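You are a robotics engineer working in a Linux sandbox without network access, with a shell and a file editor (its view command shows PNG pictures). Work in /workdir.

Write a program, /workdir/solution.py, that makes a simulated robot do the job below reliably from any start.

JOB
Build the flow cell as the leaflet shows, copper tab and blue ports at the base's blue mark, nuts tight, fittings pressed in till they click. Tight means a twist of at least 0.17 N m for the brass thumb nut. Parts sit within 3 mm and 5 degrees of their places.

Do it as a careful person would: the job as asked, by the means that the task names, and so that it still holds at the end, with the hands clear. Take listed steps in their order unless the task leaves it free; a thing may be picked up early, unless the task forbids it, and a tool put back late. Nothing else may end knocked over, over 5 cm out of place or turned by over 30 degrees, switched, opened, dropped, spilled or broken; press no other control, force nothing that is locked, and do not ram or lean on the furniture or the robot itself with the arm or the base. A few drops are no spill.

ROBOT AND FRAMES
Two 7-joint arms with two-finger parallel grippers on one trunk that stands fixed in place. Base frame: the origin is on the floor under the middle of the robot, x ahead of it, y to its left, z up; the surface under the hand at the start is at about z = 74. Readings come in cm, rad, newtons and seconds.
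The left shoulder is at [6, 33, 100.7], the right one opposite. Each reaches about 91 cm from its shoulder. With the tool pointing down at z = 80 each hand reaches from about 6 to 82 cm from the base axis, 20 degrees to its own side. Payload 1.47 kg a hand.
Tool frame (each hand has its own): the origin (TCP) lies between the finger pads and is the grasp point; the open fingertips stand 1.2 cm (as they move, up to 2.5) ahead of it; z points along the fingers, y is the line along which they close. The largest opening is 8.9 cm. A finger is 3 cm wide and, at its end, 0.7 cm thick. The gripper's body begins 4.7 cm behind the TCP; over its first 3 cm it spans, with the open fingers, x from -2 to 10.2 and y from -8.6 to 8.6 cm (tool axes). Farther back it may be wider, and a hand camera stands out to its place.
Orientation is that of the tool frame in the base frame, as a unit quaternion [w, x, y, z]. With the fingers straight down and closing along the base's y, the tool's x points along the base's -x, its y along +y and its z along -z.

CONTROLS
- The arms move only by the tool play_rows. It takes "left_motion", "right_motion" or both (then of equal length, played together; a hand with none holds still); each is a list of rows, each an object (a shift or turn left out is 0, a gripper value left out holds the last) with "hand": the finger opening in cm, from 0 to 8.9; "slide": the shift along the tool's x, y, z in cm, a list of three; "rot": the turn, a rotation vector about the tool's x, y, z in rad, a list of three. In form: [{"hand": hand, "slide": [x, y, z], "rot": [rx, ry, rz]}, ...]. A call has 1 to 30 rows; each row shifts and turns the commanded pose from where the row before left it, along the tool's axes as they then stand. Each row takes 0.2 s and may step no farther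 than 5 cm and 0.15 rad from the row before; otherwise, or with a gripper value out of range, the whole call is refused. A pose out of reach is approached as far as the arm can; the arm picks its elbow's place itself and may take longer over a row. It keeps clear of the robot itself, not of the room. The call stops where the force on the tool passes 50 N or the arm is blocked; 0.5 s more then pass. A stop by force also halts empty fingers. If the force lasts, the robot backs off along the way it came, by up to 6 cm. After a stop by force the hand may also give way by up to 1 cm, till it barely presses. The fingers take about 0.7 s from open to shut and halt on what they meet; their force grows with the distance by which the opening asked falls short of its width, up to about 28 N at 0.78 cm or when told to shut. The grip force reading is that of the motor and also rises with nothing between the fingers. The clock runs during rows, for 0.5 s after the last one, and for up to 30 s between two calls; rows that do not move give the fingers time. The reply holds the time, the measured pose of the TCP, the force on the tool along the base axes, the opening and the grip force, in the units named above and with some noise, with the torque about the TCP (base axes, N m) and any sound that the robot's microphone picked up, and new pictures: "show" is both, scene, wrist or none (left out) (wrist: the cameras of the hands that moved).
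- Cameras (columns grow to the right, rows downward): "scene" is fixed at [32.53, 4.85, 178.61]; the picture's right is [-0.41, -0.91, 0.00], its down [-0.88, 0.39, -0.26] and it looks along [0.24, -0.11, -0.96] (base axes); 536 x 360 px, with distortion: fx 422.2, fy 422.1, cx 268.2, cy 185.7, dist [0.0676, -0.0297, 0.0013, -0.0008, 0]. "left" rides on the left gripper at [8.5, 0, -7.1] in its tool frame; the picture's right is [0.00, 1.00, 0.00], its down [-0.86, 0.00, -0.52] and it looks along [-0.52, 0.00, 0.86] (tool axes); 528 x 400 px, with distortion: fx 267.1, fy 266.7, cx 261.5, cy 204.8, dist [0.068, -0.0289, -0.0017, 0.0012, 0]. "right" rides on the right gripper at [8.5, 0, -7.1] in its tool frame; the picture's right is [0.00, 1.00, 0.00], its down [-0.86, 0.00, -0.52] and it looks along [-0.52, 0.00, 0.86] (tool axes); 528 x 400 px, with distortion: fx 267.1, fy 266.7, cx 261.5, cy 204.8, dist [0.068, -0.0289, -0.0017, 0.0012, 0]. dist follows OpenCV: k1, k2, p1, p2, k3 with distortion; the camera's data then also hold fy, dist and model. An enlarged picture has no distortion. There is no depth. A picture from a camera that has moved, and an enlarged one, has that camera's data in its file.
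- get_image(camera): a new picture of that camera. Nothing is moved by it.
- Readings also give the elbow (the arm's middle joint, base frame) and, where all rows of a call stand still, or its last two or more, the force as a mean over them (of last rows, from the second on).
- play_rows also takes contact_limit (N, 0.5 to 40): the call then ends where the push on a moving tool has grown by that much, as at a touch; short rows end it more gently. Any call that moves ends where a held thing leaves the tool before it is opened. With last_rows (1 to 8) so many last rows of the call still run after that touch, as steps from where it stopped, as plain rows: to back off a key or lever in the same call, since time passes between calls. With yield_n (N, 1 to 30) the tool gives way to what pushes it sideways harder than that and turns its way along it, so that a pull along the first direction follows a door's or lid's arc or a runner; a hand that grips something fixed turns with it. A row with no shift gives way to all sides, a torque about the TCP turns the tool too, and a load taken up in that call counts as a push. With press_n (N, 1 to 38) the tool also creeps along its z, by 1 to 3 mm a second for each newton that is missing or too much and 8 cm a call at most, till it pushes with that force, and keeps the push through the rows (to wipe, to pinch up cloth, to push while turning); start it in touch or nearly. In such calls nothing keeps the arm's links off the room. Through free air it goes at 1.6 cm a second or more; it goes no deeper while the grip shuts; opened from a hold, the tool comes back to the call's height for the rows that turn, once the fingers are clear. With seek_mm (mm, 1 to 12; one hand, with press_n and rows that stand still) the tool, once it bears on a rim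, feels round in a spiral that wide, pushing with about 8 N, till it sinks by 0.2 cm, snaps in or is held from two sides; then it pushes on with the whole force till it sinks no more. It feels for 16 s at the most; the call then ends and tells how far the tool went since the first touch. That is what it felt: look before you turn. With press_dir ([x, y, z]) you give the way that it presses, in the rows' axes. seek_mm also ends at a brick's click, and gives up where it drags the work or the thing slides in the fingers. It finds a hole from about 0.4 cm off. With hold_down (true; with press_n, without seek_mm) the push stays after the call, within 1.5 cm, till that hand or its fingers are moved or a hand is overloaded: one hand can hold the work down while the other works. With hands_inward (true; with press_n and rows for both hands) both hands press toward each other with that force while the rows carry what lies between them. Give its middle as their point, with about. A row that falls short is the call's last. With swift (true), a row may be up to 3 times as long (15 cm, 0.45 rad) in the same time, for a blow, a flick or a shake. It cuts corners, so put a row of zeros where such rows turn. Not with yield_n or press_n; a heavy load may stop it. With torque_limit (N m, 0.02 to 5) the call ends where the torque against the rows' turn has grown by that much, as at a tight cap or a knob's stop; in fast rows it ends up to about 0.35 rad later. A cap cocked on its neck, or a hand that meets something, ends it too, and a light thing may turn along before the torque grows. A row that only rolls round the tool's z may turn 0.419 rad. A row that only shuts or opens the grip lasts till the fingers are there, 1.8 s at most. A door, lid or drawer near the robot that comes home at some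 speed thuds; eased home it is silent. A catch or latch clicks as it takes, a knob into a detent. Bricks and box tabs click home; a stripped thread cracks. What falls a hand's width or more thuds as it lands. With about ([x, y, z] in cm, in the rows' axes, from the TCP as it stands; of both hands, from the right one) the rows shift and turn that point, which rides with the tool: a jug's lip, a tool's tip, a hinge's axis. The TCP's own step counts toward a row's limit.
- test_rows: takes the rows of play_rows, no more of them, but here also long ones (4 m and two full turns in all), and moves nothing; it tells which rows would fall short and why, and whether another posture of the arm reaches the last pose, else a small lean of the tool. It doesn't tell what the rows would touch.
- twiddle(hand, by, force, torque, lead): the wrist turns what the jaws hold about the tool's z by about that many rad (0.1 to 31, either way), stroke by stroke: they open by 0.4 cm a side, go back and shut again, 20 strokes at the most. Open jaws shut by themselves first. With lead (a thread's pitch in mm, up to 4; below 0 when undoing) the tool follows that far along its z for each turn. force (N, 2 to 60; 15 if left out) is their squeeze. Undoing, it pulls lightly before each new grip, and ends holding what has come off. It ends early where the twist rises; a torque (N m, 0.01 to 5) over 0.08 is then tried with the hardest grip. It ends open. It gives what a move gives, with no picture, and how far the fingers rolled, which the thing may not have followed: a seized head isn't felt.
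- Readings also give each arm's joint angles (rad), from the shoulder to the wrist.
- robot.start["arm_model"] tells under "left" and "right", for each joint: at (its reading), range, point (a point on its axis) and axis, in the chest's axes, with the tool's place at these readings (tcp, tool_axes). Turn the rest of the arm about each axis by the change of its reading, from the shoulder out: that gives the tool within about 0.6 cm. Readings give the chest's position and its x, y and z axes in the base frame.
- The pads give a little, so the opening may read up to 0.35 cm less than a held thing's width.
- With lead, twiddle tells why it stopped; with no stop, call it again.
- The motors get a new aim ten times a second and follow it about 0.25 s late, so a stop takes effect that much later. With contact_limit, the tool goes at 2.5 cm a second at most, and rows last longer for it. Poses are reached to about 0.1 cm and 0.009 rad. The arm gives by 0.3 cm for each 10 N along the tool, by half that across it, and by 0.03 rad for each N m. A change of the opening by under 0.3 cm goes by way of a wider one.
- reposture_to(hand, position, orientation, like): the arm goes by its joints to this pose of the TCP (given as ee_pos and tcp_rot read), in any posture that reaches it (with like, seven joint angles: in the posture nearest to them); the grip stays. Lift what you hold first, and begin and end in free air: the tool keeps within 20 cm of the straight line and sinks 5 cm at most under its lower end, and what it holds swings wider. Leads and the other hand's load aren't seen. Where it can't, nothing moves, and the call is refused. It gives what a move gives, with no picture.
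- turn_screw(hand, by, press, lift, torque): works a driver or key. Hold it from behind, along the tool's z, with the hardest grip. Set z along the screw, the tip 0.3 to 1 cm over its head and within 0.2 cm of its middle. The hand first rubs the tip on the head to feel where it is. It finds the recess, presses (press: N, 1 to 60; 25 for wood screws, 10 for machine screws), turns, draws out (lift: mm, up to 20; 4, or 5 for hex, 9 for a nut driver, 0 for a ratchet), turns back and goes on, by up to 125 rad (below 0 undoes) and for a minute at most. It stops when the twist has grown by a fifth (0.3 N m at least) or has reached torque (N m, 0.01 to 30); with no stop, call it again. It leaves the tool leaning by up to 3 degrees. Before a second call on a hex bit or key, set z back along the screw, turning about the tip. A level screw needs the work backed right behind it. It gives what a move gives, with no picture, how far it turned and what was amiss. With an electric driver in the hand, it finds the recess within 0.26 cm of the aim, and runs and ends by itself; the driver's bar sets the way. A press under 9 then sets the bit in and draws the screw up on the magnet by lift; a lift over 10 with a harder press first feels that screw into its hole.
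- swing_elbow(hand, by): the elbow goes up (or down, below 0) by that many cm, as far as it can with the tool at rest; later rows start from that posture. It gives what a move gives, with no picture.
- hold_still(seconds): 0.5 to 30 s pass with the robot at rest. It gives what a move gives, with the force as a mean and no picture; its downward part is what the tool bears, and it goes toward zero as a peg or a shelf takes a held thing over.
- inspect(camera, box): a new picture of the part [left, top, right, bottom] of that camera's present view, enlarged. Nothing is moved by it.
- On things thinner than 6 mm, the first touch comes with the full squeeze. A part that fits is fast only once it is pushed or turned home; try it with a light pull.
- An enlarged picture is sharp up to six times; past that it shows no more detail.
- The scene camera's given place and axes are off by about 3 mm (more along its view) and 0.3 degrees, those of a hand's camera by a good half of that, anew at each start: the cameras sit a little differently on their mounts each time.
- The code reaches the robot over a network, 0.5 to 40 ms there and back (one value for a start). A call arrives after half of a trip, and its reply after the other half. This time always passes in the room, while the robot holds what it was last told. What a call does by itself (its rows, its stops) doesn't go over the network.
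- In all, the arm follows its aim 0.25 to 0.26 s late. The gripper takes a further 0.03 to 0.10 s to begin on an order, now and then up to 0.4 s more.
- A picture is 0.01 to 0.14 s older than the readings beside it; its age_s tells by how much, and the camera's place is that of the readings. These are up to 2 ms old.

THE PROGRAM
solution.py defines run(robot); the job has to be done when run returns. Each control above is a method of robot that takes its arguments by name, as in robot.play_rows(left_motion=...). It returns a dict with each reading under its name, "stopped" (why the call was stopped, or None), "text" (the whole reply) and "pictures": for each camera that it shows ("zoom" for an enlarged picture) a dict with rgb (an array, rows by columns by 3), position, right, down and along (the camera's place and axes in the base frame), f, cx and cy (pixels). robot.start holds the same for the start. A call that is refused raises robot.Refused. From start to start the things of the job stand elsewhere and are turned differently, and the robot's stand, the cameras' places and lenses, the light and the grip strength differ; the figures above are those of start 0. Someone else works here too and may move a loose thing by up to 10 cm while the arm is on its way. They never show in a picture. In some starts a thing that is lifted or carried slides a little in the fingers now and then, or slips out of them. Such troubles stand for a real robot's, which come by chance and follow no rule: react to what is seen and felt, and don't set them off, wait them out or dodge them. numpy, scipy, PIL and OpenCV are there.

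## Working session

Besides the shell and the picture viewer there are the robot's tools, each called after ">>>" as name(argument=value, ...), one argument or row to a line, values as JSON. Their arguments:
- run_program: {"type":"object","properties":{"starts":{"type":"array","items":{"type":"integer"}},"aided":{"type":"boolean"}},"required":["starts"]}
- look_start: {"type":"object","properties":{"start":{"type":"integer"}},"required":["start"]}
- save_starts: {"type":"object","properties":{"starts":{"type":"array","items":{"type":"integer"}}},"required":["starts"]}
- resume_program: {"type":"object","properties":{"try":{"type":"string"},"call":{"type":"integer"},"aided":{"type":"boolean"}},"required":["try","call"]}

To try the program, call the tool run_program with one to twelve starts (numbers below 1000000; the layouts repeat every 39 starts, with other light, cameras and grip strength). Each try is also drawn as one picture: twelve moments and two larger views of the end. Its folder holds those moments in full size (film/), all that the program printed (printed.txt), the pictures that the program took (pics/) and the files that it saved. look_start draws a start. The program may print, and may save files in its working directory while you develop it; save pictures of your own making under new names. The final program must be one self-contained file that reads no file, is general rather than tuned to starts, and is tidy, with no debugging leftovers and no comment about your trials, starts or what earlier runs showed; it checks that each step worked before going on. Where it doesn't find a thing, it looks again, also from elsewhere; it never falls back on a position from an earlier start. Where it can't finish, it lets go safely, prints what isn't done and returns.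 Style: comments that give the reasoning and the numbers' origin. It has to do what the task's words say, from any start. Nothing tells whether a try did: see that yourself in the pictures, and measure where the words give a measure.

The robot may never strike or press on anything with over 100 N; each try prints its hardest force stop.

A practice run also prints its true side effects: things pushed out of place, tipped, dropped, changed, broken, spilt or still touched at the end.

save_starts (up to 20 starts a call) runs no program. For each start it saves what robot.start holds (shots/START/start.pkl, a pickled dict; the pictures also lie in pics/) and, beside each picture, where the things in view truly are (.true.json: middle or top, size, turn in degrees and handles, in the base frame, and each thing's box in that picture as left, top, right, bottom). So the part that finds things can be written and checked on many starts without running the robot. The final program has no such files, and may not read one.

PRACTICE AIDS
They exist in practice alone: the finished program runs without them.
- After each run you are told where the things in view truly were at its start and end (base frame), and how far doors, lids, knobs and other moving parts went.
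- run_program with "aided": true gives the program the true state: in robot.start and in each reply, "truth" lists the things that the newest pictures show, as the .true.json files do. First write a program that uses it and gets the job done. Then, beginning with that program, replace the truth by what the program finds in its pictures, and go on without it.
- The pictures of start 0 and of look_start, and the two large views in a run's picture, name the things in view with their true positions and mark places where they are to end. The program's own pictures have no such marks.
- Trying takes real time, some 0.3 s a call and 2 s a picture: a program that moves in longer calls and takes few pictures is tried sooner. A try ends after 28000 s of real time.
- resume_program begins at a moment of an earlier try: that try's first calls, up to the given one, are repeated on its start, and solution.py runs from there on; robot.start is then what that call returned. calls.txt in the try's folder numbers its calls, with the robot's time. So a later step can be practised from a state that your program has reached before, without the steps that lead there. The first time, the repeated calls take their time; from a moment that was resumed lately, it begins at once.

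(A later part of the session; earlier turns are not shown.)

```bash
cd /workdir; cat src/p1*.py src/p2*.py
```

```text
"""Builds the flow cell that the leaflet shows.

The right hand does the assembly; the left hand only brings parts that the right one cannot
reach.  Parts are found by fitting models of their edges to the hand cameras' pictures: roughly
in a survey from above, exactly from close by before each grasp, and once more in the fingers.
Lengths are in cm, angles in rad, forces in N; poses are 4 x 4 matrices in the base frame.
"""
import collections
import functools
import itertools
import re

import cv2
import numpy as np
from scipy import fft, ndimage
from scipy.spatial.transform import Rotation

TABLE = 74.0
DEG = np.pi / 180


class Trouble(Exception):
    """A step did not work out; the text says what was seen or felt."""


class Refusal(Trouble):
    """The robot did not take an order, and nothing has moved."""


# ---------------------------------------------------------------------------------------------
# Poses
# ---------------------------------------------------------------------------------------------

def pose(x=0.0, y=0.0, z=0.0, yaw=0.0):
    c, s = np.cos(yaw), np.sin(yaw)
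    return np.array([[c, -s, 0, x], [s, c, 0, y], [0, 0, 1, z], [0, 0, 0, 1.0]])


def step(shift=(0, 0, 0), turn=(0, 0, 0)):
    """The pose made of a shift and a rotation vector."""
    T = pose(*shift)
    T[:3, :3] = cv2.Rodrigues(np.asarray(turn, float))[0]
    return T


def inverse(T):
    return np.linalg.inv(T)


def place(T, points):
    return np.asarray(points, float) @ T[:3, :3].T + T[:3, 3]


def difference(A, B):
    """Shift and rotation vector that lead from pose A to pose B, in A's axes."""
    D = inverse(A) @ B
    return np.r_[D[:3, 3], Rotation.from_matrix(D[:3, :3]).as_rotvec()]


def heading(T):
    return np.arctan2(T[1, 0], T[0, 0])


def tilt(T):
    return np.arccos(np.clip(T[2, 2], -1, 1))


def apart(A, B):
    """Distance of two poses as seen from above."""
    return np.linalg.norm(A[:2, 3] - B[:2, 3])


def raised(T, dz):
    return pose(z=dz) @ T


def at_height(T, z):
    return raised(T, z - T[2, 3])


def unit(vectors):
    return vectors / (np.linalg.norm(vectors, axis=-1, keepdims=True) + 1e-9)


def wrap(angle, period=2 * np.pi):
    return (angle + period / 2) % period - period / 2


# ---------------------------------------------------------------------------------------------
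# Shapes.  All sizes were measured in enlarged hand-camera pictures.  A shape's origin is the
# middle of its foot; x runs along its length, from the blue end to the red end.
# ---------------------------------------------------------------------------------------------

UP = np.array([0, 0, 1.0])


def rectangle(length, width, x=0.0):
    a, b = length / 2, width / 2
    return [(x - a, -b), (x + a, -b), (x + a, b), (x - a, b)]


def circle(radius, x=0.0, y=0.0, corners=16):
    angles = np.arange(corners) * 2 * np.pi / corners
    reach = radius / np.cos(np.pi / corners)  # so that the sides' middles lie on the circle
    return np.c_[x + reach * np.cos(angles), y + reach * np.sin(angles)]


class Shape:
    """The edges that a camera can see of a thing, and the blocks that it fills."""

    def __init__(self):
        self.edges = np.zeros((0, 4, 3))  # point, direction and the normals of its two faces
        self.posts = []                   # x, y, bottom z and radius, top z and radius
        self.blocks = []                  # pose of the middle, half sizes, radius of the corners
        self.outline = None               # the corners of the first rim

    def rim(self, corners, z, face=1, spacing=0.3):
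        """The edge of a top (face=1) or bottom face; corners go anticlockwise round the solid."""
        corners = np.c_[corners, np.full(len(corners), z)]
        self.outline = corners if self.outline is None else self.outline
        for a, b in zip(corners, np.roll(corners, -1, axis=0)):
            length = np.linalg.norm(b - a)
            along, count = (b - a) / length, max(1, int(length / spacing))
            rows = [[a + (b - a) * (i + 0.5) / count, along, face * UP, np.cross(along, UP)]
                    for i in range(count)]
            self.edges = np.r_[self.edges, rows]
        return self

    def hole(self, corners, z):
        return self.rim(corners[::-1], z)

    def block(self, middle, size, rounded=0.0):
        self.blocks.append((pose(*middle), np.array(size) / 2, rounded))
        return self

    def slab(self, length, width, bottom, top, x=0.0, spacing=0.3):
        corners = rectangle(length, width, x)
        self.rim(corners, top, 1, spacing).rim(corners, bottom, -1, 2 * spacing)
        return self.block((x, 0, (bottom + top) / 2), (length, width, top - bottom))

    def post(self, x, y, bottom, top, radius, top_radius=None, corners=16):
        top_radius = top_radius or radius
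        self.posts.append((x, y, bottom, radius, top, top_radius))
        self.rim(circle(top_radius, x, y, corners), top)
        return self.block((x, y, (bottom + top) / 2), (2 * radius, 2 * radius, top - bottom), radius)

    def blocks_at(self, T):
        return [(T @ B, half, rounded) for B, half, rounded in self.blocks]

    def seen_from(self, eye):
        """Points and directions of the edges that face an eye (given in the shape's frame)."""
        points, along = self.edges[:, 0], self.edges[:, 1]
        facing = np.einsum('nfk,nk->nf', self.edges[:, 2:], eye - points).max(axis=1) > 0
        points, along = [points[facing]], [along[facing]]
        for x, y, z0, r0, z1, r1 in self.posts:
            bearing = np.arctan2(eye[1] - y, eye[0] - x)
            spread = np.arccos(min(1, r0 / (np.hypot(eye[0] - x, eye[1] - y) + 1e-9)))
            share = np.arange(0.15, z1 - z0, 0.3)[:, None] / (z1 - z0)
            for side in (bearing - spread, bearing + spread):
                out = np.array([np.cos(side), np.sin(side), 0])
                a, b = [x, y, z0] + r0 * out, [x, y, z1] + r1 * out
                points.append(a + share * (b - a))
                along.append(np.tile((b - a) / np.linalg.norm(b - a), (len(share), 1)))
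        return np.concatenate(points), np.concatenate(along)


def box_points(blocks, spacing):
    """Points on the surfaces of some blocks."""
    clouds = []
    for B, half, rounded in blocks:
        axes = [np.linspace(-h, h, int(2 * h / spacing) + 2) for h in half]
        grid = np.stack(np.meshgrid(*axes), axis=-1).reshape(-1, 3)
        grid = grid[(np.abs(grid) > half - 1e-6).any(axis=1)]
        if rounded:
            grid[:, :2] *= np.minimum(1, rounded / (np.linalg.norm(grid[:, :2], axis=1) + 1e-9))[:, None]
        clouds.append(place(B, grid))
    return np.concatenate(clouds)


def distances(points, blocks, within=3.0):
    """Each point's distance to the nearest block (below 0 inside one), up to a limit."""
    nearest = np.full(len(points), within)
    low, high = points.min(axis=0), points.max(axis=0)
    middle, reach = (low + high) / 2, np.linalg.norm(high - low) / 2 + within
    for B, half, rounded in blocks:
        if np.linalg.norm(np.maximum(np.abs((middle - B[:3, 3]) @ B[:3, :3]) - half, 0)) < reach:
            out = np.abs((points - B[:3, 3]) @ B[:3, :3]) - half
            flat = out[:, :2] + rounded
            side = np.linalg.norm(np.maximum(flat, 0), axis=1) + np.minimum(flat.max(axis=1), 0) - rounded
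            gap = np.hypot(np.maximum(side, 0), np.maximum(out[:, 2], 0))
            nearest = np.minimum(nearest, gap + np.minimum(np.maximum(side, out[:, 2]), 0))
    return nearest


PLATE, WINDOW, FELT_LENGTH = (7.4, 5.0), (4.2, 3.2), 4.0
PINS = [(-3.0, 0.0), (3.0, 0.0)]
RODS = [(-4.6, -3.0), (4.6, 3.0), (4.6, -3.0), (-4.6, 3.0)]  # crosswise, to clamp evenly
PORTS = [('red', 1.45, -1.5), ('red', 1.45, 1.5), ('blue', -1.45, -1.5), ('blue', -1.45, 1.5)]
BASE_TOP, PAD_TOP, PIN_TOP, ROD_TOP = 1.6, 2.0, 6.6, 8.3
BODY = (0.9, 2.4, 0.66)  # a fitting's knurled body: bottom, top, radius; the spigot is below it
HOLDER_TOP, HOLDER_HOLES = 1.6, (-6.75, -2.25, 2.25, 6.75)
RAIL_TOP = 1.5


def plate_shape(thickness, window=False, tab=0):
    shape = Shape().slab(*PLATE, 0, thickness)
    for x, y in PINS:
        shape.hole(circle(0.31, x, y, 10), thickness)
    if window:
        shape.hole(rectangle(*WINDOW), thickness)
    if tab:
        shape.slab(2.4, 1.6, 0, thickness, x=tab * 4.9)
    return shape


def base_shape():
    shape = Shape().slab(12.0, 8.4, 0, BASE_TOP).slab(*PLATE, BASE_TOP, PAD_TOP)
    for x, y in RODS:
        shape.post(x, y, BASE_TOP, ROD_TOP, 0.3, corners=8)
    for x, y in PINS:
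        shape.post(x, y, PAD_TOP, PIN_TOP - 0.4, 0.25, corners=4)
    return shape


def end_plate_shape():
    half = [(-6, -4.2), (-3.5, -4.2), (-3.5, -2.7), (3.5, -2.7), (3.5, -4.2), (6, -4.2)]
    corners = half + [(-x, -y) for x, y in half]
    shape = Shape().rim(corners, 1.4).rim(corners, 0, -1, 0.6).block((0, 0, 0.7), (12, 5.4, 1.4))
    for x in (-4.75, 4.75):
        shape.block((x, 0, 0.7), (2.5, 8.4, 1.4))
    for x, y in RODS:
        shape.hole(circle(0.37, x, y, 10), 1.4)
    for _, x, y in PORTS:
        shape.hole(circle(1.04, x, y), 1.4).hole(circle(0.525, x, y, 10), 1.4)
    return shape


def nut_shape():
    """A knurled head on a narrower collar; the thread takes only with the collar down."""
    shape = Shape().post(0, 0, 0.55, 1.6, 1.23, corners=32).rim(circle(1.23, corners=24), 0.55, -1)
    shape.post(0, 0, 0, 0.55, 0.75, corners=4).rim(circle(0.75, corners=24), 0, -1)
    return shape.hole(circle(0.33, corners=24), 1.6).rim(circle(0.33, corners=24)[::-1], 0, -1)


def fitting_shape():
    bottom, top, radius = BODY
    shape = Shape().post(0, 0, bottom, top, radius).rim(circle(radius), bottom, -1)
    shape.post(0, 0, 0, bottom, 0.3, corners=4).rim(circle(0.3, corners=12), 0, -1)
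    return shape.post(0, 0, 2.9, 3.6, 0.28, 0.17).block((0, 0, 2.65), (0.8, 0.8, 0.5), 0.4)


def holder_shape():
    shape = Shape().slab(17.0, 4.0, 0, HOLDER_TOP)
    for x in HOLDER_HOLES:
        shape.hole(circle(0.37, x, 0, 8), HOLDER_TOP)
    return shape


def slot_shape():
    """The piece of the ribbed board under one plate: two rails on a thin sheet."""
    shape = Shape().block((0, 0, 0.25), (10.4, 8.4, 0.5))
    for x in (-2.4, 2.4):
        shape.block((x, 0, RAIL_TOP / 2), (0.4, 8.4, RAIL_TOP))
    return shape


def leaflet_shape(lean=34 * DEG, width=42.0, height=33.0):
    """A board that leans back from its foot, which runs along y."""
    sheet = Shape().rim(rectangle(height, width, height / 2), 0, 1, 0.7)
    sheet.block((height / 2, 0, -0.4), (height, width, 0.8))
    T = step(turn=(0, lean - np.pi / 2, 0))
    sheet.edges, sheet.blocks = sheet.edges @ T[:3, :3].T, sheet.blocks_at(T)
    return sheet


def apparatus_shape():
    """The row of boxes left of the parts board, known by its end box.  Bottles and tanks stand
    on it, and hoses lie before it."""
    shape = Shape().slab(10.3, 6.8, 1.3, 8.9).block((0, 36.6, 4.45), (10.3, 80, 8.9))
    shape.block((0.7, 0, 8.5), (3, 6.8, 17)).block((2, 44.5, 12), (14, 80, 24))
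    return shape.block((-12, 36.6, 0.7), (34, 80, 1.4))


class Kind:
    """A sort of thing.  width: between the faces by which it is held; tips: how far over its foot
    the fingertips end then; period: the turn after which it is the same again (0 if round)."""

    def __init__(self, name, shape, height, width=None, tips=None, period=np.pi, middle=None, colour=None):
        self.name, self.shape, self.height, self.width, self.tips = name, shape, height, width, tips
        self.period, self.middle, self.colour = period, middle or height / 2, colour

    def face(self):
        """Points on the top that keep clear of its edges."""
        points = box_points(self.shape.blocks, 0.4)
        points = points[points[:, 2] > self.height - 0.01]
        return points[np.linalg.norm(points[:, None] - self.shape.edges[:, 0], axis=-1).min(axis=1) > 0.36]

    def alike(self, T):
        """The poses that are as good as T."""
        turns = np.arange(0, 2 * np.pi - 1e-6, self.period or 15 * DEG)
        return [T @ pose(yaw=turn) for turn in turns]

    def grips(self):
        """All the ways to pinch it: the point midway between the pads, the line along which they
        close, and the width there."""
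        if not self.period:
            yield UP * self.height / 2, UP, self.height
            for dz, turn in itertools.product((0, 0.4, -0.4), np.arange(6) * 30 * DEG):
                yield UP * (self.middle + dz), pose(yaw=turn)[:3, 1], self.width
            return
        for B, half, _ in self.shape.blocks:
            for axis in np.eye(3)[half < 4]:
                reach = np.maximum(half - 0.7, 0) * (1 - axis)
                for offset in itertools.product(*(np.linspace(-r, r, 1 + 2 * round(r / 2 + 0.3)) for r in reach)):
                    yield place(B, offset), axis, 2 * half @ axis


# The tips stay just clear of the base under the first plate, of the gasket round the felt, and
# of the end plate under a nut; on a fitting they are high enough to open beside its neighbours.
BASE = Kind('base', base_shape(), BASE_TOP, period=2 * np.pi)
PIN_PAIR = Kind('pins', Shape(), 2.4, 6.5, 0.2)  # what stands out of the stack; the base is drawn by it
COPPER = Kind('copper cathode', plate_shape(0.3, tab=-1), 0.3, 5.0, -0.33, 2 * np.pi)
ANODE = Kind('titanium anode', plate_shape(0.3, tab=1), 0.3, 5.0, -0.33, 2 * np.pi)
GASKET = Kind('gasket', plate_shape(0.3, window=True), 0.3, 5.0, -0.33)
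MEMBRANE = Kind('membrane', plate_shape(0.3, window=True), 0.3, 5.0, -0.33)
FRAME = Kind('flow frame', plate_shape(0.8, window=True), 0.8, 5.0, 0.05)
BLANK = Kind('plate', plate_shape(0.3), 0.3)  # what those five have in common
FELT = Kind('felt pad', Shape().slab(FELT_LENGTH, 3.0, 0, 1.0, spacing=0.15), 1.0, 3.0, 0.48)
END_PLATE = Kind('end plate', end_plate_shape(), 1.4, 5.4, 0.2, 2 * np.pi)
NUT = Kind('thumb nut', nut_shape(), 1.6, 2.45, 0.3, 0, 1.05, 'brass')
FITTINGS = {colour: Kind(colour + ' fitting', fitting_shape(), 3.6, 1.27, 1.8, 0, 1.65, colour)
            for colour in ('red', 'blue')}
HOLDER = Kind('fitting holder', holder_shape(), HOLDER_TOP)
SLOT = Kind('place on the parts board', slot_shape(), RAIL_TOP)
LEAFLET = Kind('leaflet', leaflet_shape(), 0.0)
WALL = Kind('wall', Shape().block((0, -20, 40), (400, 40, 200)), 0.0)
APPARATUS = Kind('apparatus', apparatus_shape(), 8.9)
PLATES, SMALL = (COPPER, ANODE, GASKET, MEMBRANE, FRAME), (FELT, NUT, *FITTINGS.values())

# Steps 2 to 12 of the leaflet, each with the height of its foot over the base's foot.
LAYERS = [(COPPER, 2.0), (GASKET, 2.3), (FELT, 2.3), (FRAME, 2.6), (GASKET, 3.39),
          (MEMBRANE, 3.68), (GASKET, 3.98), (FRAME, 4.27), (GASKET, 5.06), (ANODE, 5.35),
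          (END_PLATE, 5.63)]
CELL_TOP = LAYERS[-1][1] + END_PLATE.height
NUT_START = ROD_TOP - 0.7  # a nut sinks this far over its rod until the threads meet

# All the parts in their order, with the spots at which they are let go, in the base's frame.
PARTS = ([(kind, pose(z=foot)) for kind, foot in LAYERS] + [(NUT, pose(x, y, NUT_START)) for x, y in RODS]
         + [(FITTINGS[colour], pose(x, y, CELL_TOP - BODY[0])) for colour, x, y in PORTS])
LID = len(LAYERS) - 1  # the end plate's index there
NUTS, PLUGS = range(LID + 1, LID + 5), range(LID + 5, LID + 9)


class Thing:
    def __init__(self, kind, T, score=1.0):
        self.kind, self.T, self.score, self.fallen = kind, T, score, False

    def blocks(self):
        return self.kind.shape.blocks_at(self.T)

    def middle(self):
        return place(self.T, (0, 0, self.kind.middle))


# ---------------------------------------------------------------------------------------------
# The gripper, in its tool frame (measured in pictures from the other hand's camera)
# ---------------------------------------------------------------------------------------------

def finger_tip(opening):
    """How far the fingertips stand ahead of the TCP."""
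    return float(np.interp(opening, [0, 1.2, 2.5, 5, 7, 8.9], [2.45, 2.5, 2.5, 2.28, 1.87, 1.22]))


def finger_shape(opening):
    """Each finger is a pad plate with a rib on its back, and two links that lead to the body."""
    a, tip, shape = opening / 2, finger_tip(opening), Shape()
    for side in (-1, 1):
        shape.block((0, side * (a + 0.35), tip - 1.95), (3.0, 0.7, 3.9))
        shape.block((0, side * (a + 0.98), tip - 2.4), (1.5, 0.56, 3.0))
        shape.block((0, side * (a + 1.0), tip - 5.2), (2.8, 1.8, 2.8))
        shape.block((0, side * (a + 3.1), tip - 7.3), (1.4, 3.2, 4.0))
    return shape


# ---------------------------------------------------------------------------------------------
# Pictures and the fitting of shapes to them
# ---------------------------------------------------------------------------------------------

def sample(image, pixels):
    """Bilinear values of an image at an array of (column, row) pairs; 0 outside."""
    grid = np.asarray(pixels, np.float32).reshape(-1, np.shape(pixels)[-2], 2)
    values = cv2.remap(image, grid, None, cv2.INTER_LINEAR)
    return values.reshape(np.shape(pixels)[:-1] + image.shape[2:])


def edge_field(image):
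    """The squared colour gradient as a vector of doubled angle, so that polarity drops out."""
    gx = cv2.Sobel(image, cv2.CV_32F, 1, 0, scale=1 / 8)
    gy = cv2.Sobel(image, cv2.CV_32F, 0, 1, scale=1 / 8)
    return np.dstack([(gx * gx - gy * gy).mean(axis=2), (2 * gx * gy).mean(axis=2)])


def is_hidden(points, eye, blocks):
    """Which points have a block between them and the eye."""
    hidden = np.zeros(len(points), bool)
    for B, half, rounded in blocks:
        # Shrunk a little, so that a block does not hide its own edges.
        half = half - 0.04 - 0.3 * rounded * np.array([1, 1, 0])
        start = (points - B[:3, 3]) @ B[:3, :3]
        ray = (eye - points) @ B[:3, :3] + 1e-9
        a, b = (-half - start) / ray, (half - start) / ray
        enter, leave = np.minimum(a, b).max(axis=1), np.maximum(a, b).min(axis=1)
        hidden |= (enter < leave) & (leave > 0) & (enter < 1)
    return hidden


class View:
    """An enlarged (and hence undistorted) picture of a hand camera."""

    def __init__(self, picture, mount, hand_blocks):
        self.rgb = cv2.GaussianBlur(picture['rgb'].astype(np.float32), (0, 0), 0.7)
        self.field = edge_field(self.rgb)
        self.f, self.centre = picture['f'], np.array([picture['cx'], picture['cy']])
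        self.size = np.array(self.rgb.shape[1::-1])
        self.given = pose(*picture['position'])
        self.given[:3, :3] = np.array([picture[k] for k in ('right', 'down', 'along')]).T
        self.hand_blocks = hand_blocks
        self.set_mount(mount)

    def set_mount(self, mount):
        """mount: how the camera really sits, relative to the pose that comes with the picture."""
        self.T = self.given @ mount
        self.eye = self.T[:3, 3]

    def local(self, points):
        return (np.asarray(points, float) - self.eye) @ self.T[:3, :3]

    def pixels(self, points):
        X = self.local(points)
        return self.centre + self.f * X[..., :2] / np.maximum(X[..., 2:], 1e-3)

    def rays(self, pixels):
        xy = (np.asarray(pixels, float) - self.centre) / self.f
        return np.concatenate([xy, np.ones_like(xy[..., :1])], axis=-1) @ self.T[:3, :3].T

    def on_level(self, pixels, z):
        """Where the rays through some pixels meet the level z."""
        rays = self.rays(pixels)
        return self.eye + rays * (z - self.eye[2]) / rays[..., 2:]

    def frames(self, points, margin=3):
        pixels = self.pixels(points)
        return ((pixels >= margin) & (pixels < self.size - margin)).all(axis=-1)

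    def shows(self, points, blocks=()):
        points = np.atleast_2d(points)
        return self.frames(points) & ~is_hidden(points, self.eye, self.hand_blocks + list(blocks))

    def colour(self, points, blocks=()):
        """The median colour at those points that are in view, or None."""
        points = points[self.shows(points, blocks)]
        return np.median(sample(self.rgb, self.pixels(points)), axis=0) if len(points) else None


class Probe:
    """The edge strength along the normals of a shape's visible edges, in one picture, and how far
    each edge moves along its normal when the shape or the camera moves."""

    def __init__(self, view, shape, T, blocks, spread):
        points, along = shape.seen_from(place(inverse(T), view.eye))
        keep = view.shows(place(T, points), shape.blocks_at(T) + list(blocks))
        self.count = int(keep.sum())
        if not self.count:
            return
        points, along = points[keep], along[keep] @ T[:3, :3].T
        world = place(T, points)
        pixels = view.pixels(world)
        normal = (view.pixels(world + 0.01 * along) - pixels) @ [[0, 1], [-1, 0]]
        normal /= np.linalg.norm(normal, axis=1, keepdims=True) + 1e-9
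        X = view.local(world)
        self.scale = view.f / X[:, 2]  # pixels per cm
        slope = self.scale[:, None] * np.c_[normal, -(normal * X[:, :2]).sum(axis=1) / X[:, 2]]
        own = slope @ view.T[:3, :3].T @ T[:3, :3]
        self.by_pose = np.c_[own, np.cross(points, own)]
        self.by_mount = -np.c_[slope, np.cross(X, slope)]
        self.blur = np.linalg.norm(self.by_pose @ spread, axis=1).mean()
        reach = int(min(2.5 * self.blur + 4, 150))
        self.offsets = np.arange(-reach, reach + 1.0)
        field = sample(view.field, pixels[:, None] + self.offsets[:, None] * normal[:, None])
        doubled = np.c_[normal[:, 0] ** 2 - normal[:, 1] ** 2, 2 * normal.prod(axis=1)]
        strength = np.sqrt(np.maximum((field * doubled[:, None]).sum(axis=2), 0))
        before, here, after = strength[:, :-2], strength[:, 1:-1], strength[:, 2:]
        self.offsets = self.offsets[1:-1]
        # Grain makes gradients of up to about 1 level a pixel; from 5 on an edge counts in full.
        self.peaks = np.where((here > before) & (here >= after), np.clip((here - 1) / 4, 0, 1), 0)
        self.exact = self.offsets + 0.5 * (after - before) / np.maximum(2 * here - before - after, 1e-6)

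    def reward(self, moves):
        """How well the edges would be met after each of these changes of the pose."""
        width = 0.25 * self.blur + 0.7
        kernel = -0.5 * (np.arange(-int(3 * width), int(3 * width) + 1) / width) ** 2
        near = np.exp(ndimage.grey_dilation(np.log(self.peaks + 1e-6), structure=kernel[None]))
        index = np.rint(self.by_pose @ moves.T - self.offsets[0]).astype(int)
        return np.take_along_axis(near, np.clip(index, 0, near.shape[1] - 1), axis=1).sum(axis=0)

    def matches(self):
        """Each edge's distance to the picture's edge that goes with it, and the trust in that."""
        width = np.maximum(0.035 * self.scale, 1.0)[:, None]
        trust = self.peaks * np.exp(-0.5 * (self.exact / width) ** 2)
        best = trust.argmax(axis=1)[:, None]
        return [np.take_along_axis(a, best, axis=1)[:, 0] for a in (self.exact, trust)]


def level_spread(shift, turn):
    """The uncertainty of a pose that is known to be level at a known height."""
    return np.array([shift, shift, 0, 0, 0, turn])


def probes_of(views, shape, T, blocks, spread=np.zeros((6, 6))):
    probes = [Probe(view, shape, T, blocks, spread) for view in views]
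    return [probe for probe in probes if probe.count >= 8]


def fit(views, shape, T, spread, blocks=(), axes=None):
    """The pose near T at which a shape's edges best meet those in the pictures, and the share of
    its visible edges that is found there.  spread: how far T may be off, as three shifts and
    three turns in its own axes, or in those of the pose axes.  blocks: what else may hide it."""
    draws = np.r_[np.zeros((1, 6)), np.random.default_rng(0).normal(size=(1500, 6))] * np.sign(spread)
    spread = np.kron(np.eye(2), np.eye(3) if axes is None else T[:3, :3].T @ axes[:3, :3]) * spread
    moved = np.zeros(6)  # in units of the spread
    for shrink in 0.5 ** np.arange(6):  # a random search that narrows round by round
        probes = probes_of(views, shape, T, blocks, shrink * spread)
        if not probes:
            return T, 0.0
        reward = sum(p.reward(shrink * draws @ spread.T) for p in probes) / sum(p.count for p in probes)
        best = shrink * draws[np.argmax(reward - 0.003 * ((moved + shrink * draws) ** 2).sum(axis=1))]
        T, moved = T @ step(*np.split(spread @ best, 2)), moved + best
        if max(p.blur for p in probes) < 1.5:
            break
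    for _ in range(3):  # least squares for the last fraction of a pixel
        probes = probes_of(views, shape, T, blocks)
        if not probes:
            return T, 0.0
        miss, trust = map(np.concatenate, zip(*(p.matches() for p in probes)))
        J = np.concatenate([p.by_pose for p in probes]) @ spread
        # Neighbouring samples share their errors, so about ten of them count as one.
        best = np.linalg.solve(J.T @ (J * trust[:, None]) + 10 * np.eye(6), J.T @ (miss * trust) - 10 * moved)
        T, moved = T @ step(*np.split(spread @ best, 2)), moved + best
    return T, float(trust.mean())


def evidence(views, shape, T, blocks=()):
    """The share of a shape's visible edges that the pictures show at just this pose."""
    trust = [probe.matches()[1] for probe in probes_of(views, shape, T, blocks)]
    return float(np.concatenate(trust).mean()) if trust else 0.0


def fit_mount(views, shape, T, mount):
    """Fits a level thing's pose and the camera's mount together, from views of several sides."""
    # Each view alone tells where the thing seems to be; the mount has to explain the differences.
    seeming = [fit([view], shape, T, [0.25, 0.25, 0.15, 0, 0, 0.02])[0] for view in views]
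    prior = np.r_[level_spread(1.0, 0.1), [0.15] * 3, [0.003] * 3]
    moved = np.r_[np.zeros(6), difference(np.eye(4), mount)]
    for turn in range(5):
        rows, misses, trusts = [], [], []
        for view, S in zip(views, seeming):
            at = S if turn == 0 else T
            for probe in probes_of([view], shape, at, ()):
                miss, trust = probe.matches()
                rows.append(np.c_[probe.by_pose, probe.by_mount] * prior)
                misses.append(miss + probe.by_pose @ difference(T, at))
                trusts.append(trust)
        J, miss, trust = map(np.concatenate, (rows, misses, trusts))
        change = prior * np.linalg.solve(J.T @ (J * trust[:, None]) + 10 * np.eye(12),
                                         J.T @ (miss * trust) - 10 * moved / (prior + 1e-9))
        moved += change
        T, mount = T @ step(change[:3], change[3:6]), mount @ step(change[6:9], change[9:])
        for view in views:
            view.set_mount(mount)
    return T, mount, float(trust.mean())


class TopView:
    """The edges of several pictures, laid over each other on one level and seen from above.
    What lies on that level adds up; what lies above or below it is smeared out."""

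    def __init__(self, views, z, region, cell):
        self.corner, self.z, self.cell = np.array(region[::2], float), z, cell
        x, y = np.meshgrid(np.arange(*region[:2], cell), np.arange(*region[2:], cell))
        grid = np.dstack([x, y, np.full_like(x, z)])
        total, count = np.zeros(x.shape, complex), np.zeros(x.shape)
        for view in views:
            valid = view.frames(grid, margin=4)
            field = edge_field(sample(view.rgb, view.pixels(grid))) @ [1, 1j]
            total += valid * field / (np.abs(field) + 4.0 ** 2)  # saturates from 4 levels a cell
            count += valid
        self.shape = x.shape
        self.padded = [fft.next_fast_len(n + 160) for n in x.shape]
        self.spectrum = fft.fft2((total / np.maximum(count, 1)).astype(np.complex64), self.padded)

    def search(self, edges, yaws, least, apart_by):
        """Poses (best first) at which these edges meet the pictures' with a score over least."""
        best, best_yaw = np.full(self.shape, -1.0), np.zeros(self.shape)
        for yaw in yaws:
            R = pose(yaw=yaw)[:2, :2]
            cells = np.rint(edges[:, 0, :2] @ R.T / self.cell).astype(int)
            template = np.zeros(self.padded, np.complex64)
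            np.add.at(template, (cells[:, 1], cells[:, 0]), -(edges[:, 1, :2] @ R.T @ [1, 1j]) ** 2)
            score = fft.ifft2(self.spectrum * fft.fft2(template).conj()).real / len(edges)
            score = score[:self.shape[0], :self.shape[1]]
            best_yaw[score > best] = yaw
            best = np.maximum(best, score)
        peaks = (best > least) & (best == ndimage.maximum_filter(best, int(2 * apart_by / self.cell)))
        found = sorted(zip(best[peaks], *np.nonzero(peaks)), reverse=True)
        return [(pose(*(self.corner + self.cell * np.array([col, row])), self.z, best_yaw[row, col]), score)
                for score, row, col in found]
```

```bash
cd /workdir; cat src/p3*.py src/p4*.py
```

```text
# ---------------------------------------------------------------------------------------------
# Finding the things
# ---------------------------------------------------------------------------------------------

WORK_AREA = (27, 98, -62, 31)  # the bench from its front edge to the leaflet, wall to yellow tape


def blocks_of(things):
    return [block for thing in things for block in thing.blocks()]


def patch(x, y, z, size=(0.3, 0.3, 0)):
    """A small grid of points at which to take a colour."""
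    return np.array([x, y, z]) + np.array(list(itertools.product((-1, 0, 1), repeat=3))) * size


def is_coloured(rgb, name):
    """Colours are relative to the grey of the bench, so that light and colour cast drop out.
    Each bound lies about midway between what the coloured parts and the grey ones measure."""
    r, g, b = np.moveaxis(rgb, -1, 0)
    if name == 'red':
        return (r > 1.6 * g) & (r > 1.6 * b) & (g < 1.25 * b) & (r > 0.25)
    if name == 'blue':
        return (b > 1.6 * r) & (b > 1.35 * g) & (b > 0.25)
    if name == 'brass':
        return (r > 2.0 * b) & (g > 1.5 * b) & (r > 0.25)
    return r > 1.3 * b  # orange, even where it glares


def silhouette(view, blocks, corner, size, fine=3):
    """The share of each pixel of a part of the picture that some blocks would cover."""
    angles = (np.arange(12) + 0.5) * np.pi / 6
    around = np.c_[np.cos(angles), np.sin(angles)]
    image = np.zeros((size * fine, size * fine), np.uint8)
    for B, half, rounded in blocks:
        ring = np.sign(around) * (half[:2] - rounded) + rounded * around
        points = np.concatenate([np.c_[ring, np.full(12, z)] for z in (-half[2], half[2])])
        pixels = (view.pixels(place(B, points)) - corner + 0.5) * fine - 0.5
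        cv2.fillConvexPoly(image, cv2.convexHull(np.rint(pixels).astype(np.int32)), 255)
    return cv2.resize(image, (size, size), interpolation=cv2.INTER_AREA) / 255


def lying(kind, x, y, floor, yaw):
    """The pose of a round thing on its side, with the middle of its body over x, y."""
    return pose(x, y, floor + kind.width / 2, yaw) @ step(turn=(0, np.pi / 2, 0)) @ pose(z=-kind.middle)


class Finder:
    """Finds things in a set of pictures.  What it has found hides and excludes what it seeks next."""

    def __init__(self, views, grey, known=()):
        self.views, self.grey, self.known = views, grey, list(known)

    def colour(self, points):
        """Glare only adds light, so the darkest of the views shows a thing's own colour best."""
        seen = [view.colour(points, blocks_of(self.known)) for view in self.views]
        return min((rgb / self.grey for rgb in seen if rgb is not None), key=sum, default=np.ones(3))

    def is_taken(self, point):
        """Whether a point lies in or under something that is already known."""
        return is_hidden(patch(*point), point + 100 * UP, blocks_of(self.known)).any()

    def keep(self, things, wanted):
        """Takes the best of these things, as many of each kind as are wanted and one a place."""
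        kept, wanted = [], list(wanted)
        for thing in sorted(things, key=lambda thing: -thing.score):
            if thing.kind in wanted and not self.is_taken(thing.middle()):
                wanted.remove(thing.kind)
                kept.append(thing)
                self.known.append(thing)
        return kept

    def fitted(self, kind, T, spread, axes=None):
        return Thing(kind, *fit(self.views, kind.shape, T, spread, blocks_of(self.known), axes))

    def level_things(self, kind, foot, most, region=WORK_AREA):
        """Things with the outline of one kind that stand level, with their foot at a given height."""
        edges = kind.shape.edges
        edges = edges[(np.abs(edges[:, 0, 2] - kind.height - 0.2) < 0.25) & (edges[:, 2, 2] > 0)]
        size = np.linalg.norm(edges[:, 0, :2], axis=1).max()
        cell = max(0.14, size / 32)
        top = TopView(self.views, foot + kind.height, region, cell)
        tops = [T for T, _ in top.search(edges, np.arange(0, np.pi, 2 * cell / size), 0.33, size / 2)
                if not self.is_taken(T[:3, 3] - 0.15 * UP)]
        things = [self.fitted(kind, raised(T, -kind.height), level_spread(0.25, 0.04)) for T in tops[:most]]
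        return [thing for thing in things if thing.score > 0.4]

    def foot_lines(self, length, yaw, region):
        """Long straight edges on the bench, nearest first; the others lie on what stands there."""
        edges = Shape().rim([(0, -length / 2), (0, length / 2)], 0).edges
        top = TopView(self.views, TABLE + 0.2, region, 0.2)
        lines = top.search(edges, yaw + np.arange(-12, 12.1, 0.5) * DEG, 0.3, 0.3)
        lines = lines and top.search(edges, [heading(lines[0][0])], 0.7 * lines[0][1], 0.3)
        return sorted((T for T, _ in lines), key=lambda T: T[:2, 3] @ T[:2, 0])

    def wall(self):
        lines = self.foot_lines(30, -np.pi / 2, (30, 80, -72, -42))
        return [Thing(WALL, T @ pose(yaw=np.pi / 2)) for T in lines[:1]]

    def leaflet(self):
        # The foot line says little about where the board ends, so several places along it are tried.
        boards = [self.fitted(LEAFLET, T @ pose(y=along), [0.5, 3, 0.2, 0, 0.05, 0.01])
                  for T in self.foot_lines(42, 0, (70, 98, -50, 36))[:2] for along in (-12, -6, 0, 6, 12)]
        for board in boards:  # a board whose end is out of view has explained less
            points = place(board.T, LEAFLET.shape.edges[:, 0])
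            board.score *= np.any([view.frames(points) for view in self.views], axis=0).mean() ** 0.5
        return boards

    def apparatus(self):
        boxes = self.level_things(APPARATUS, TABLE, 8, (60, 100, 12, 48))
        for box in boxes:
            box.T = box.T @ pose(yaw=np.pi * (box.T[0, 0] < 0))
        return [box for box in boxes if box.score > 0.6 and box.T[0, 0] > 0.95]  # it faces the robot

    def rings(self, T):
        """How many ports have the right colour if the end plate lies like this."""
        return sum(is_coloured(self.colour(place(T, np.c_[circle(0.78, x, y), [1.4] * 16])), name)
                   for name, x, y in PORTS)

    def end_plates(self, foot):
        return [Thing(END_PLATE, T, thing.score) for thing in self.level_things(END_PLATE, foot, 4)
                for T in (thing.T, thing.T @ pose(yaw=np.pi)) if self.rings(T) >= 2]

    def shown(self, corners, T):
        """How well the pictures show a rim on a thin plate's top."""
        return evidence(self.views, Shape().rim(corners, 0.3), T, blocks_of(self.known))

    def with_tab(self, kind, T):
        """T or its half turn, whichever puts the kind's tab where the pictures show one."""
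        tab = rectangle(2.4, 1.6, -4.9 if kind is COPPER else 4.9)
        return max((T, T @ pose(yaw=np.pi)), key=lambda T: self.shown(tab, T))

    def sort_plate(self, T):
        """Tells the five sorts of plate apart by colour and window."""
        corners = [patch(x, y, 0.3) for x in (-2.9, 2.9) for y in (-1.5, 1.5)]
        rgb = self.colour(place(T, np.concatenate(corners)))
        if rgb.mean() < 0.8:  # gaskets measure up to 0.6 of the bench's grey, the others 1.1 or more
            return GASKET
        if self.shown(rectangle(*WINDOW), T) > 0.3:
            return MEMBRANE if is_coloured(rgb, 'orange') else FRAME
        return COPPER if is_coloured(rgb, 'orange') else ANODE

    def plates(self, foot):
        found = []
        for thickness in (0.3, 0.8):  # a frame's top lies higher than that of the others
            for blank in self.level_things(BLANK, foot + thickness - 0.3, 14):
                kind = self.sort_plate(blank.T)
                if kind.height == thickness:
                    T = self.with_tab(kind, blank.T) if kind in (COPPER, ANODE) else blank.T
                    found.append(self.fitted(kind, raised(T, 0.3 - thickness), level_spread(0.15, 0.02)))
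        return [plate for plate in found if plate.score > 0.42]

    def is_dark(self, T):
        """Whether the top of a felt pad at this pose is as dark as it should be."""
        spots = [patch(x, y, 1.0) for x in (-1.2, 0, 1.2) for y in (-0.8, 0.8)]
        return max(self.colour(place(T, spot)).mean() for spot in spots) < 0.8

    def felts(self, foot):
        return [pad for pad in self.level_things(FELT, foot, 12) if self.is_dark(pad.T)]

    def floor_under(self, x, y):
        """The top of what a small thing would rest on at this place."""
        tops = [B[2, 3] + half[2] for B, half, _ in blocks_of(self.known)
                if (np.abs(place(inverse(B), (x, y, TABLE))[:2]) < half[:2]).all() and B[2, 3] < TABLE + 3]
        return max(tops, default=TABLE)

    def postures(self, kind, view, pixel):
        """The ways in which a round thing may stand and lie so that its middle shows at a pixel."""
        floor = self.floor_under(*view.on_level(pixel, TABLE + 2)[:2])
        middle = kind.middle + 0.15 * (kind is not NUT)  # the barb draws the colour's middle up
        standing = pose(*view.on_level(pixel, floor + middle)[:2], floor)
        for holder in (thing for thing in self.known if thing.kind is HOLDER and kind is not NUT):
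            foot = TABLE + HOLDER_TOP - BODY[0]
            T = pose(*view.on_level(pixel, foot + middle)[:2], foot)
            if min(apart(T, holder.T @ pose(x)) for x in HOLDER_HOLES) < 0.8:
                standing = T
        x, y, _ = view.on_level(pixel, floor + kind.width / 2)
        return standing, [lying(kind, x, y, floor, yaw) @ pose(z=kind.middle - middle)
                          for yaw in np.arange(18) * 20 * DEG]

    def overlap(self, kind, T, masks):
        """How well the coloured part of a round thing covers the patches of its colour."""
        blocks = [(T @ B, half, rounded) for B, half, rounded in kind.shape.blocks
                  if B[2, 3] > 0.6 or kind is NUT]  # a fitting's spigot is grey
        middle, shares = place(T, (0, 0, kind.middle)), []
        for view, mask in zip(self.views, masks):
            if view.shows(patch(*middle, (1, 1, 0)), blocks_of(self.known)).mean() > 0.85:
                scale = view.f / view.local(middle)[2]
                size, centre = 2 * int(2.4 * scale) + 1, np.rint(view.pixels(middle))
                model = silhouette(view, blocks, centre - size // 2, size)
                near = cv2.dilate(model, np.ones((int(0.9 * scale) | 1,) * 2))  # not its neighbours
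                seen = cv2.getRectSubPix(mask, (size, size), tuple(centre)) * near + 1e-6
                # Views disagree by a few mm, so the outlines are compared with their middles joined.
                shift = np.subtract(ndimage.center_of_mass(model), ndimage.center_of_mass(seen))
                seen = ndimage.shift(seen, shift, order=1)
                share = np.minimum(model, seen).sum() / np.maximum(model, seen).sum()
                shares.append(share * np.exp(-shift @ shift / scale ** 2))
        return np.mean(shares) if shares else 0.0

    def round_thing(self, kind, view, pixel, masks):
        """The posture that best explains a patch of colour, by its edges and its outline."""
        standing, on_side = self.postures(kind, view, pixel)
        on_side = max(on_side, key=lambda T: self.overlap(kind, T, masks))
        choices = [self.fitted(kind, standing, level_spread(0.2, 0)),
                   self.fitted(kind, on_side, [0, 0.2, 0.2, 0.1, 0, 0])]
        for thing in choices:
            thing.score = np.sqrt(thing.score) * self.overlap(kind, thing.T, masks)
        return max(choices, key=lambda thing: thing.score)

    def round_things(self, kind):
        """Nuts or fittings, upright or on their side, found by their colour."""
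        masks = [is_coloured(view.rgb / self.grey, kind.colour).astype(np.uint8) for view in self.views]
        solid = blocks_of(thing for thing in self.known if thing.kind not in (HOLDER, SLOT))
        found = []
        for view, mask in zip(self.views, masks):
            _, _, sizes, centres = cv2.connectedComponentsWithStats(mask)
            for area, pixel in zip(sizes[1:, cv2.CC_STAT_AREA], centres[1:]):
                point = view.on_level(pixel, TABLE + 1.2)
                area = area * (view.local(point)[2] / view.f / kind.width) ** 2
                if 0.4 < area < 3.5 and point[1] < WORK_AREA[3] and view.shows(point, solid)[0]:
                    found.append(self.round_thing(kind, view, pixel, masks))
        return [thing for thing in found if thing.score > 0.38]

    def again(self, thing, spread, axes=None):
        """A thing fitted anew near its last pose."""
        new = self.fitted(thing.kind, thing.T, spread, axes)
        if thing.kind in (COPPER, ANODE):
            new.T = self.with_tab(thing.kind, new.T)
        elif not thing.kind.period:  # a turn about its own axis means nothing
            new.T = new.T @ pose(yaw=-difference(thing.T, new.T)[5])
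        return new

    def blue_mark(self, T):
        """How clearly the base's label shows with its blue patch at the -x end of this pose, or
        None if the side that would bear it is not seen."""
        blocks, contrasts = BASE.shape.blocks_at(T) + blocks_of(self.known), []
        for view in self.views:
            eye = place(inverse(T), view.eye)
            ends = [view.colour(place(T, patch(x, -4.22, 1.05, (0.5, 0, 0.15))), blocks) for x in (-4.7, 4.7)]
            if -4.2 - eye[1] > 0.25 * eye[2] and all(rgb is not None for rgb in ends):
                blue, red = ((b - r) / (b + r + 0.05) for r, _, b in ends / self.grey)
                contrasts.append(min(blue, -red))
        return max(contrasts, default=None)


# ---------------------------------------------------------------------------------------------
# Finding a part that has fallen: it may lie on or lean against anything, in any attitude
# ---------------------------------------------------------------------------------------------

class Lines:
    """The straight edges of a picture that none of the known things accounts for."""

    SECTORS = 12

    def __init__(self, view, known):
        self.view, (r, _, b) = view, np.moveaxis(view.rgb, -1, 0)
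        detector = cv2.createLineSegmentDetector(cv2.LSD_REFINE_STD, 0.8, 0.6, 1.0)
        found = [detector.detect(np.clip(image, 0, 255).astype(np.uint8))[0]
                 for image in (view.rgb.mean(axis=2), 128 + (r - b) / 2)]
        self.ends = np.concatenate([np.zeros((0, 2, 2))] + [f.reshape(-1, 2, 2) for f in found if f is not None])
        strokes = []
        for thing in known:
            points, along = thing.kind.shape.seen_from(place(inverse(thing.T), view.eye))
            ends = place(thing.T, points[:, None] + along[:, None] * [[-0.3], [0.3]])
            strokes += list(view.pixels(ends[view.shows(ends[:, 0], blocks_of(known))]))
        self.draw(strokes)
        self.ends = self.ends[(self.misses(self.ends[:, 0], self.ends[:, 1]) > 1.5).mean(axis=-1) > 0.3]
        self.draw(self.ends)

    def draw(self, lines):
        """For each direction, a map of the distance to the nearest line that runs about that way."""
        drawn = np.ones((self.SECTORS, *self.view.rgb.shape[:2]), np.uint8)
        for ends in lines:
            for sector in self.sector(ends[1] - ends[0]) + np.arange(-1, 2):
                cv2.polylines(drawn[sector % self.SECTORS], [np.rint(ends).astype(np.int32)], False, 0)
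        self.distance = np.array([cv2.distanceTransform(image, cv2.DIST_L2, 3) for image in drawn])

    def misses(self, a, b):
        """How many pixels five points on each line from a to b lie from the drawn lines."""
        points = np.rint(a[..., None, :] + (b - a)[..., None, :] * np.linspace(0.1, 0.9, 5)[:, None]).astype(int)
        inside = ((points >= 0) & (points < self.view.size)).all(axis=-1)
        column, row = np.moveaxis(points * inside[..., None], -1, 0)
        return np.where(inside, np.minimum(self.distance[self.sector(b - a)[..., None], row, column], 99), 99)

    def sector(self, along):
        return np.rint(np.arctan2(along[..., 1], along[..., 0]) / np.pi * self.SECTORS).astype(int) % self.SECTORS

    def shared_with(self, other):
        """The edges, as pairs of points in space, that this picture and another may have in common."""
        rays, bounds = self.view.rays(self.ends), unit(other.view.rays(other.ends))
        rays = rays[np.linalg.norm(rays[:, 1] - rays[:, 0], axis=1) > 0.035]  # 1.5 cm from 44 cm
        normals = unit(np.cross(bounds[:, 0], bounds[:, 1]))
        slant = np.einsum('nek,mk->nme', rays, normals) + 1e-9
        ends = self.view.eye + rays[:, None] * ((normals @ (other.view.eye - self.view.eye))[:, None] / slant)[..., None]
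        # Where the rays graze the other picture's plane, the distance is too uncertain.
        n, m = np.nonzero(((np.abs(slant) > 0.12) & (np.abs(ends[..., 2] - TABLE - 5.5) < 5.8)).all(axis=2))
        ends, first, along = ends[n, m], other.ends[m, 0], other.ends[m, 1] - other.ends[m, 0]
        share = np.einsum('nek,nk->ne', other.view.pixels(ends) - first[:, None], along)
        share = np.sort(share / (along ** 2).sum(axis=1)[:, None], axis=1)
        common = np.minimum(share[:, 1], 1) - np.maximum(share[:, 0], 0)
        return ends[common > 0.6 * (np.maximum(share[:, 1], 1) - np.minimum(share[:, 0], 0))]

    def support(self, poses, corners):
        """For each of many faces in space, the share of its sides that has an edge here.  A face
        seen edge-on would match any single line, so it counts for less."""
        pixels, scale = self.view.pixels(corners), self.view.local(corners[:, :1])[..., 2:] / self.view.f
        met = np.exp(-0.5 * (self.misses(pixels, np.roll(pixels, -1, axis=1)) * scale / 0.15) ** 2)
        facing = np.abs((unit(self.view.eye - poses[:, :3, 3]) * poses[:, :3, 2]).sum(axis=1))
        return met.mean(axis=(1, 2)) * np.minimum(1, 2.5 * facing)


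def poses_along(kind, edges):
    """The poses, face up, in which a side of a flat part's top begins or ends like one of these
    edges and runs along it."""
    edges = np.r_[edges, edges[:, ::-1]]
    lengths = np.linalg.norm(edges[:, 1] - edges[:, 0], axis=1)
    x = unit(edges[:, 1] - edges[:, 0])[:, None]
    level, rolls = unit(np.cross(UP, x)), np.arange(-102, 103, 6)[:, None] * DEG
    y = level * np.cos(rolls) + np.cross(x, level) * np.sin(rolls)
    frames = np.tile(np.eye(4), (*y.shape[:2], 1, 1))
    frames[..., :3, :3] = np.stack([x + 0 * y, y, np.cross(x, y)], axis=-1)
    outline, poses = kind.shape.outline, []
    for a, b in zip(outline[:len(outline) // 2], outline[1:]):  # the other half is the same again
        fits = lengths < np.linalg.norm(b - a) + 0.4
        for end, corner in enumerate((a, b)):
            frames[..., :3, 3] = edges[:, None, end]
            poses.append(frames[fits].reshape(-1, 4, 4) @ inverse(pose(*corner, np.arctan2(*(b - a)[1::-1]))))
    return np.concatenate(poses)


class StrayFinder(Finder):
    """Seeks one part of a given kind, anywhere or within reach of a given point."""

    def is_free(self, points, gap):
        return distances(points, blocks_of(self.known)) > gap if len(points) else np.zeros(0, bool)

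    def rests(self, kind, T, error):
        """Whether a part at this pose lies on something, and not in it."""
        points = kind.shape.edges[::3, 0]
        points = place(T, points[points[:, 2] > 0.5] if kind in FITTINGS.values() else points)  # spigots go in holes
        gaps = np.minimum(distances(points, blocks_of(self.known)), points[:, 2] - TABLE)
        return (-error < gaps.min() < error + (1.0 if kind in FITTINGS.values() else 0.2)
                and all(np.linalg.norm(T[:3, 3] - t.T[:3, 3]) > 0.22 for t in self.known if t.kind is kind))

    def plainness(self, kind, T):
        """The share of a flat part's face that is free of edges, as a true face is."""
        points, edges = kind.face, []
        for view in self.views:
            under = place(inverse(T), view.eye)[2] < 0
            face = place(T, points * [1, 1, not under])
            face = face[view.shows(face, blocks_of(self.known))]
            if len(face) and abs(unit(view.eye - T[:3, 3]) @ T[:3, 2]) > 0.4:
                edges += list(np.linalg.norm(sample(view.field, view.pixels(face)), axis=-1) > 4.0 ** 2)
        return 1 - np.mean(edges or [1])

    def flat_guesses(self, kind, point, reach):
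        """Edges that nothing known accounts for fix a pose, but for its roll about the edge."""
        pictures = [Lines(view, self.known) for view in self.views]
        edges = np.concatenate([a.shared_with(b) for a, b in itertools.combinations(pictures, 2)])
        middles = edges.mean(axis=1)
        edges = edges[(np.linalg.norm(middles - point, axis=1) < reach + 6) & self.is_free(middles, 0.15)]
        poses = poses_along(kind, edges[np.unique(np.rint(edges / 0.3), axis=0, return_index=True)[1]])
        corners = np.einsum('nij,cj->nci', poses[:, :3, :3], kind.shape.outline) + poses[:, None, :3, 3]
        possible = (corners[..., 2].min(axis=1) > TABLE - 0.2) & (np.linalg.norm(poses[:, :3, 3] - point, axis=1) < reach)
        poses, corners = poses[possible], corners[possible]
        # Two pictures agree on any guess, and some of the others may not see the part at all.
        score = np.sort([lines.support(poses, corners) for lines in pictures], axis=0)[-4:].mean(axis=0)
        guesses = []
        for best in np.argsort(-score)[:3000]:
            T = poses[best]
            if len(guesses) < 10 and score[best] > 0.15 and self.rests(kind, T, 0.45) and all(
                    np.linalg.norm(G[:3, 2:] - T[:3, 2:], axis=0) @ [3, 1] > 0.7 for G in guesses):
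                guesses.append(T)
        return guesses

    def coloured_spots(self, kind, masks, point, reach):
        """The middles of the largest lumps of free space that show a colour in every picture."""
        cell, (x0, x1, y0, y1) = 0.35, WORK_AREA
        low, high = np.maximum(point - reach, [x0, y0, TABLE + 0.2]), np.minimum(point + reach, [x1, y1, TABLE + 11])
        grid = np.stack(np.meshgrid(*(np.arange(a, b, cell) for a, b in zip(low, high)), indexing='ij'), axis=-1)
        hits = np.array([sample(mask, view.pixels(grid)) for view, mask in zip(self.views, masks)])
        solid = hits.sum(axis=0) >= 2
        points, hits = grid[solid], hits[:, solid]
        seen = np.array([view.shows(points, blocks_of(self.known)) for view in self.views]).reshape(hits.shape)
        votes = (hits * seen).sum(axis=0)
        weight = np.zeros(solid.shape)
        weight[solid] = votes * (votes >= np.maximum(2, 0.7 * seen.sum(axis=0))) * self.is_free(points, 0.3)
        weight = ndimage.gaussian_filter(weight, 0.5 / cell, mode='constant')
        peaks = (weight > 0.4) & (weight == ndimage.maximum_filter(weight, 7))
        return grid[peaks][np.argsort(-weight[peaks])[:3]]

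    def round_stray(self, kind, point, reach):
        masks = [is_coloured(view.rgb / self.grey, kind.colour).astype(np.uint8) for view in self.views]
        attitudes = [pose(yaw=yaw) @ step(turn=(0, lean, 0)) @ pose(z=-kind.middle)
                     for lean in np.arange(0, 181, 22.5) * DEG
                     for yaw in np.linspace(0, 2 * np.pi, max(1, round(16 * np.sin(lean))), endpoint=False)]
        found = []
        for spot in self.coloured_spots(kind, masks, point, reach):
            guesses = sorted((pose(*spot) @ T for T in attitudes), key=lambda T: -self.overlap(kind, T, masks))
            # A nut's outline is nearly the same either way up.
            guesses = guesses[:5] + [T @ step((0, 0, 1.9), (0, np.pi, 0)) for T in guesses[:5] if kind is NUT]
            found += [self.fitted(kind, T, [0.25, 0.25, 0.25, 0.15, 0.15, 0]) for T in guesses]
        return [self.fitted(kind, thing.T, [0.06, 0.06, 0.06, 0.06, 0.06, 0])
                for thing in sorted(found, key=lambda thing: -thing.score)[:3]]

    def flat_stray(self, kind, guesses):
        found = []
        for T in guesses:
            T = self.fitted(BLANK if kind.height < 0.5 else kind, T, [0.15, 0.15, 0.15, 0.05, 0.04, 0.03]).T
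            if kind is END_PLATE:
                T = max((T, T @ pose(yaw=np.pi)), key=self.rings)
            elif kind in (COPPER, ANODE):
                T = self.with_tab(kind, T)
            if self.looks_like(kind, T):
                found.append(self.fitted(kind, T, [0.06, 0.06, 0.06, 0.02, 0.02, 0.01]))
                found[-1].score *= self.plainness(kind, found[-1].T)
        return found

    def looks_like(self, kind, T):
        if kind in PLATES:
            return self.sort_plate(T @ pose(z=kind.height - 0.3)) is kind
        return self.is_dark(T) if kind is FELT else self.rings(T) >= 2

    def stray(self, kind, point, reach, guesses=()):
        """The best match for the part, or None."""
        if kind.colour:
            found = self.round_stray(kind, point, reach)
        else:
            found = self.flat_stray(kind, [*guesses, *self.flat_guesses(kind, point, reach)])
        found = [thing for thing in found if thing.score > 0.3 and self.rests(kind, thing.T, 0.25)]
        return max(found, key=lambda thing: thing.score, default=None)


def settled(thing):
    """A pose that is level, or on the bench or the rails, as far as pictures can tell, made exactly so."""
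    if tilt(thing.T) > (2.5 if thing.kind.period else 6) * DEG:
        return thing.T
    T = pose(*thing.middle() - UP * thing.kind.middle, heading(thing.T))
    floor = min((TABLE, TABLE + RAIL_TOP), key=lambda z: abs(z - T[2, 3]))
    return at_height(T, floor) if abs(floor - T[2, 3]) < 0.15 else T
```

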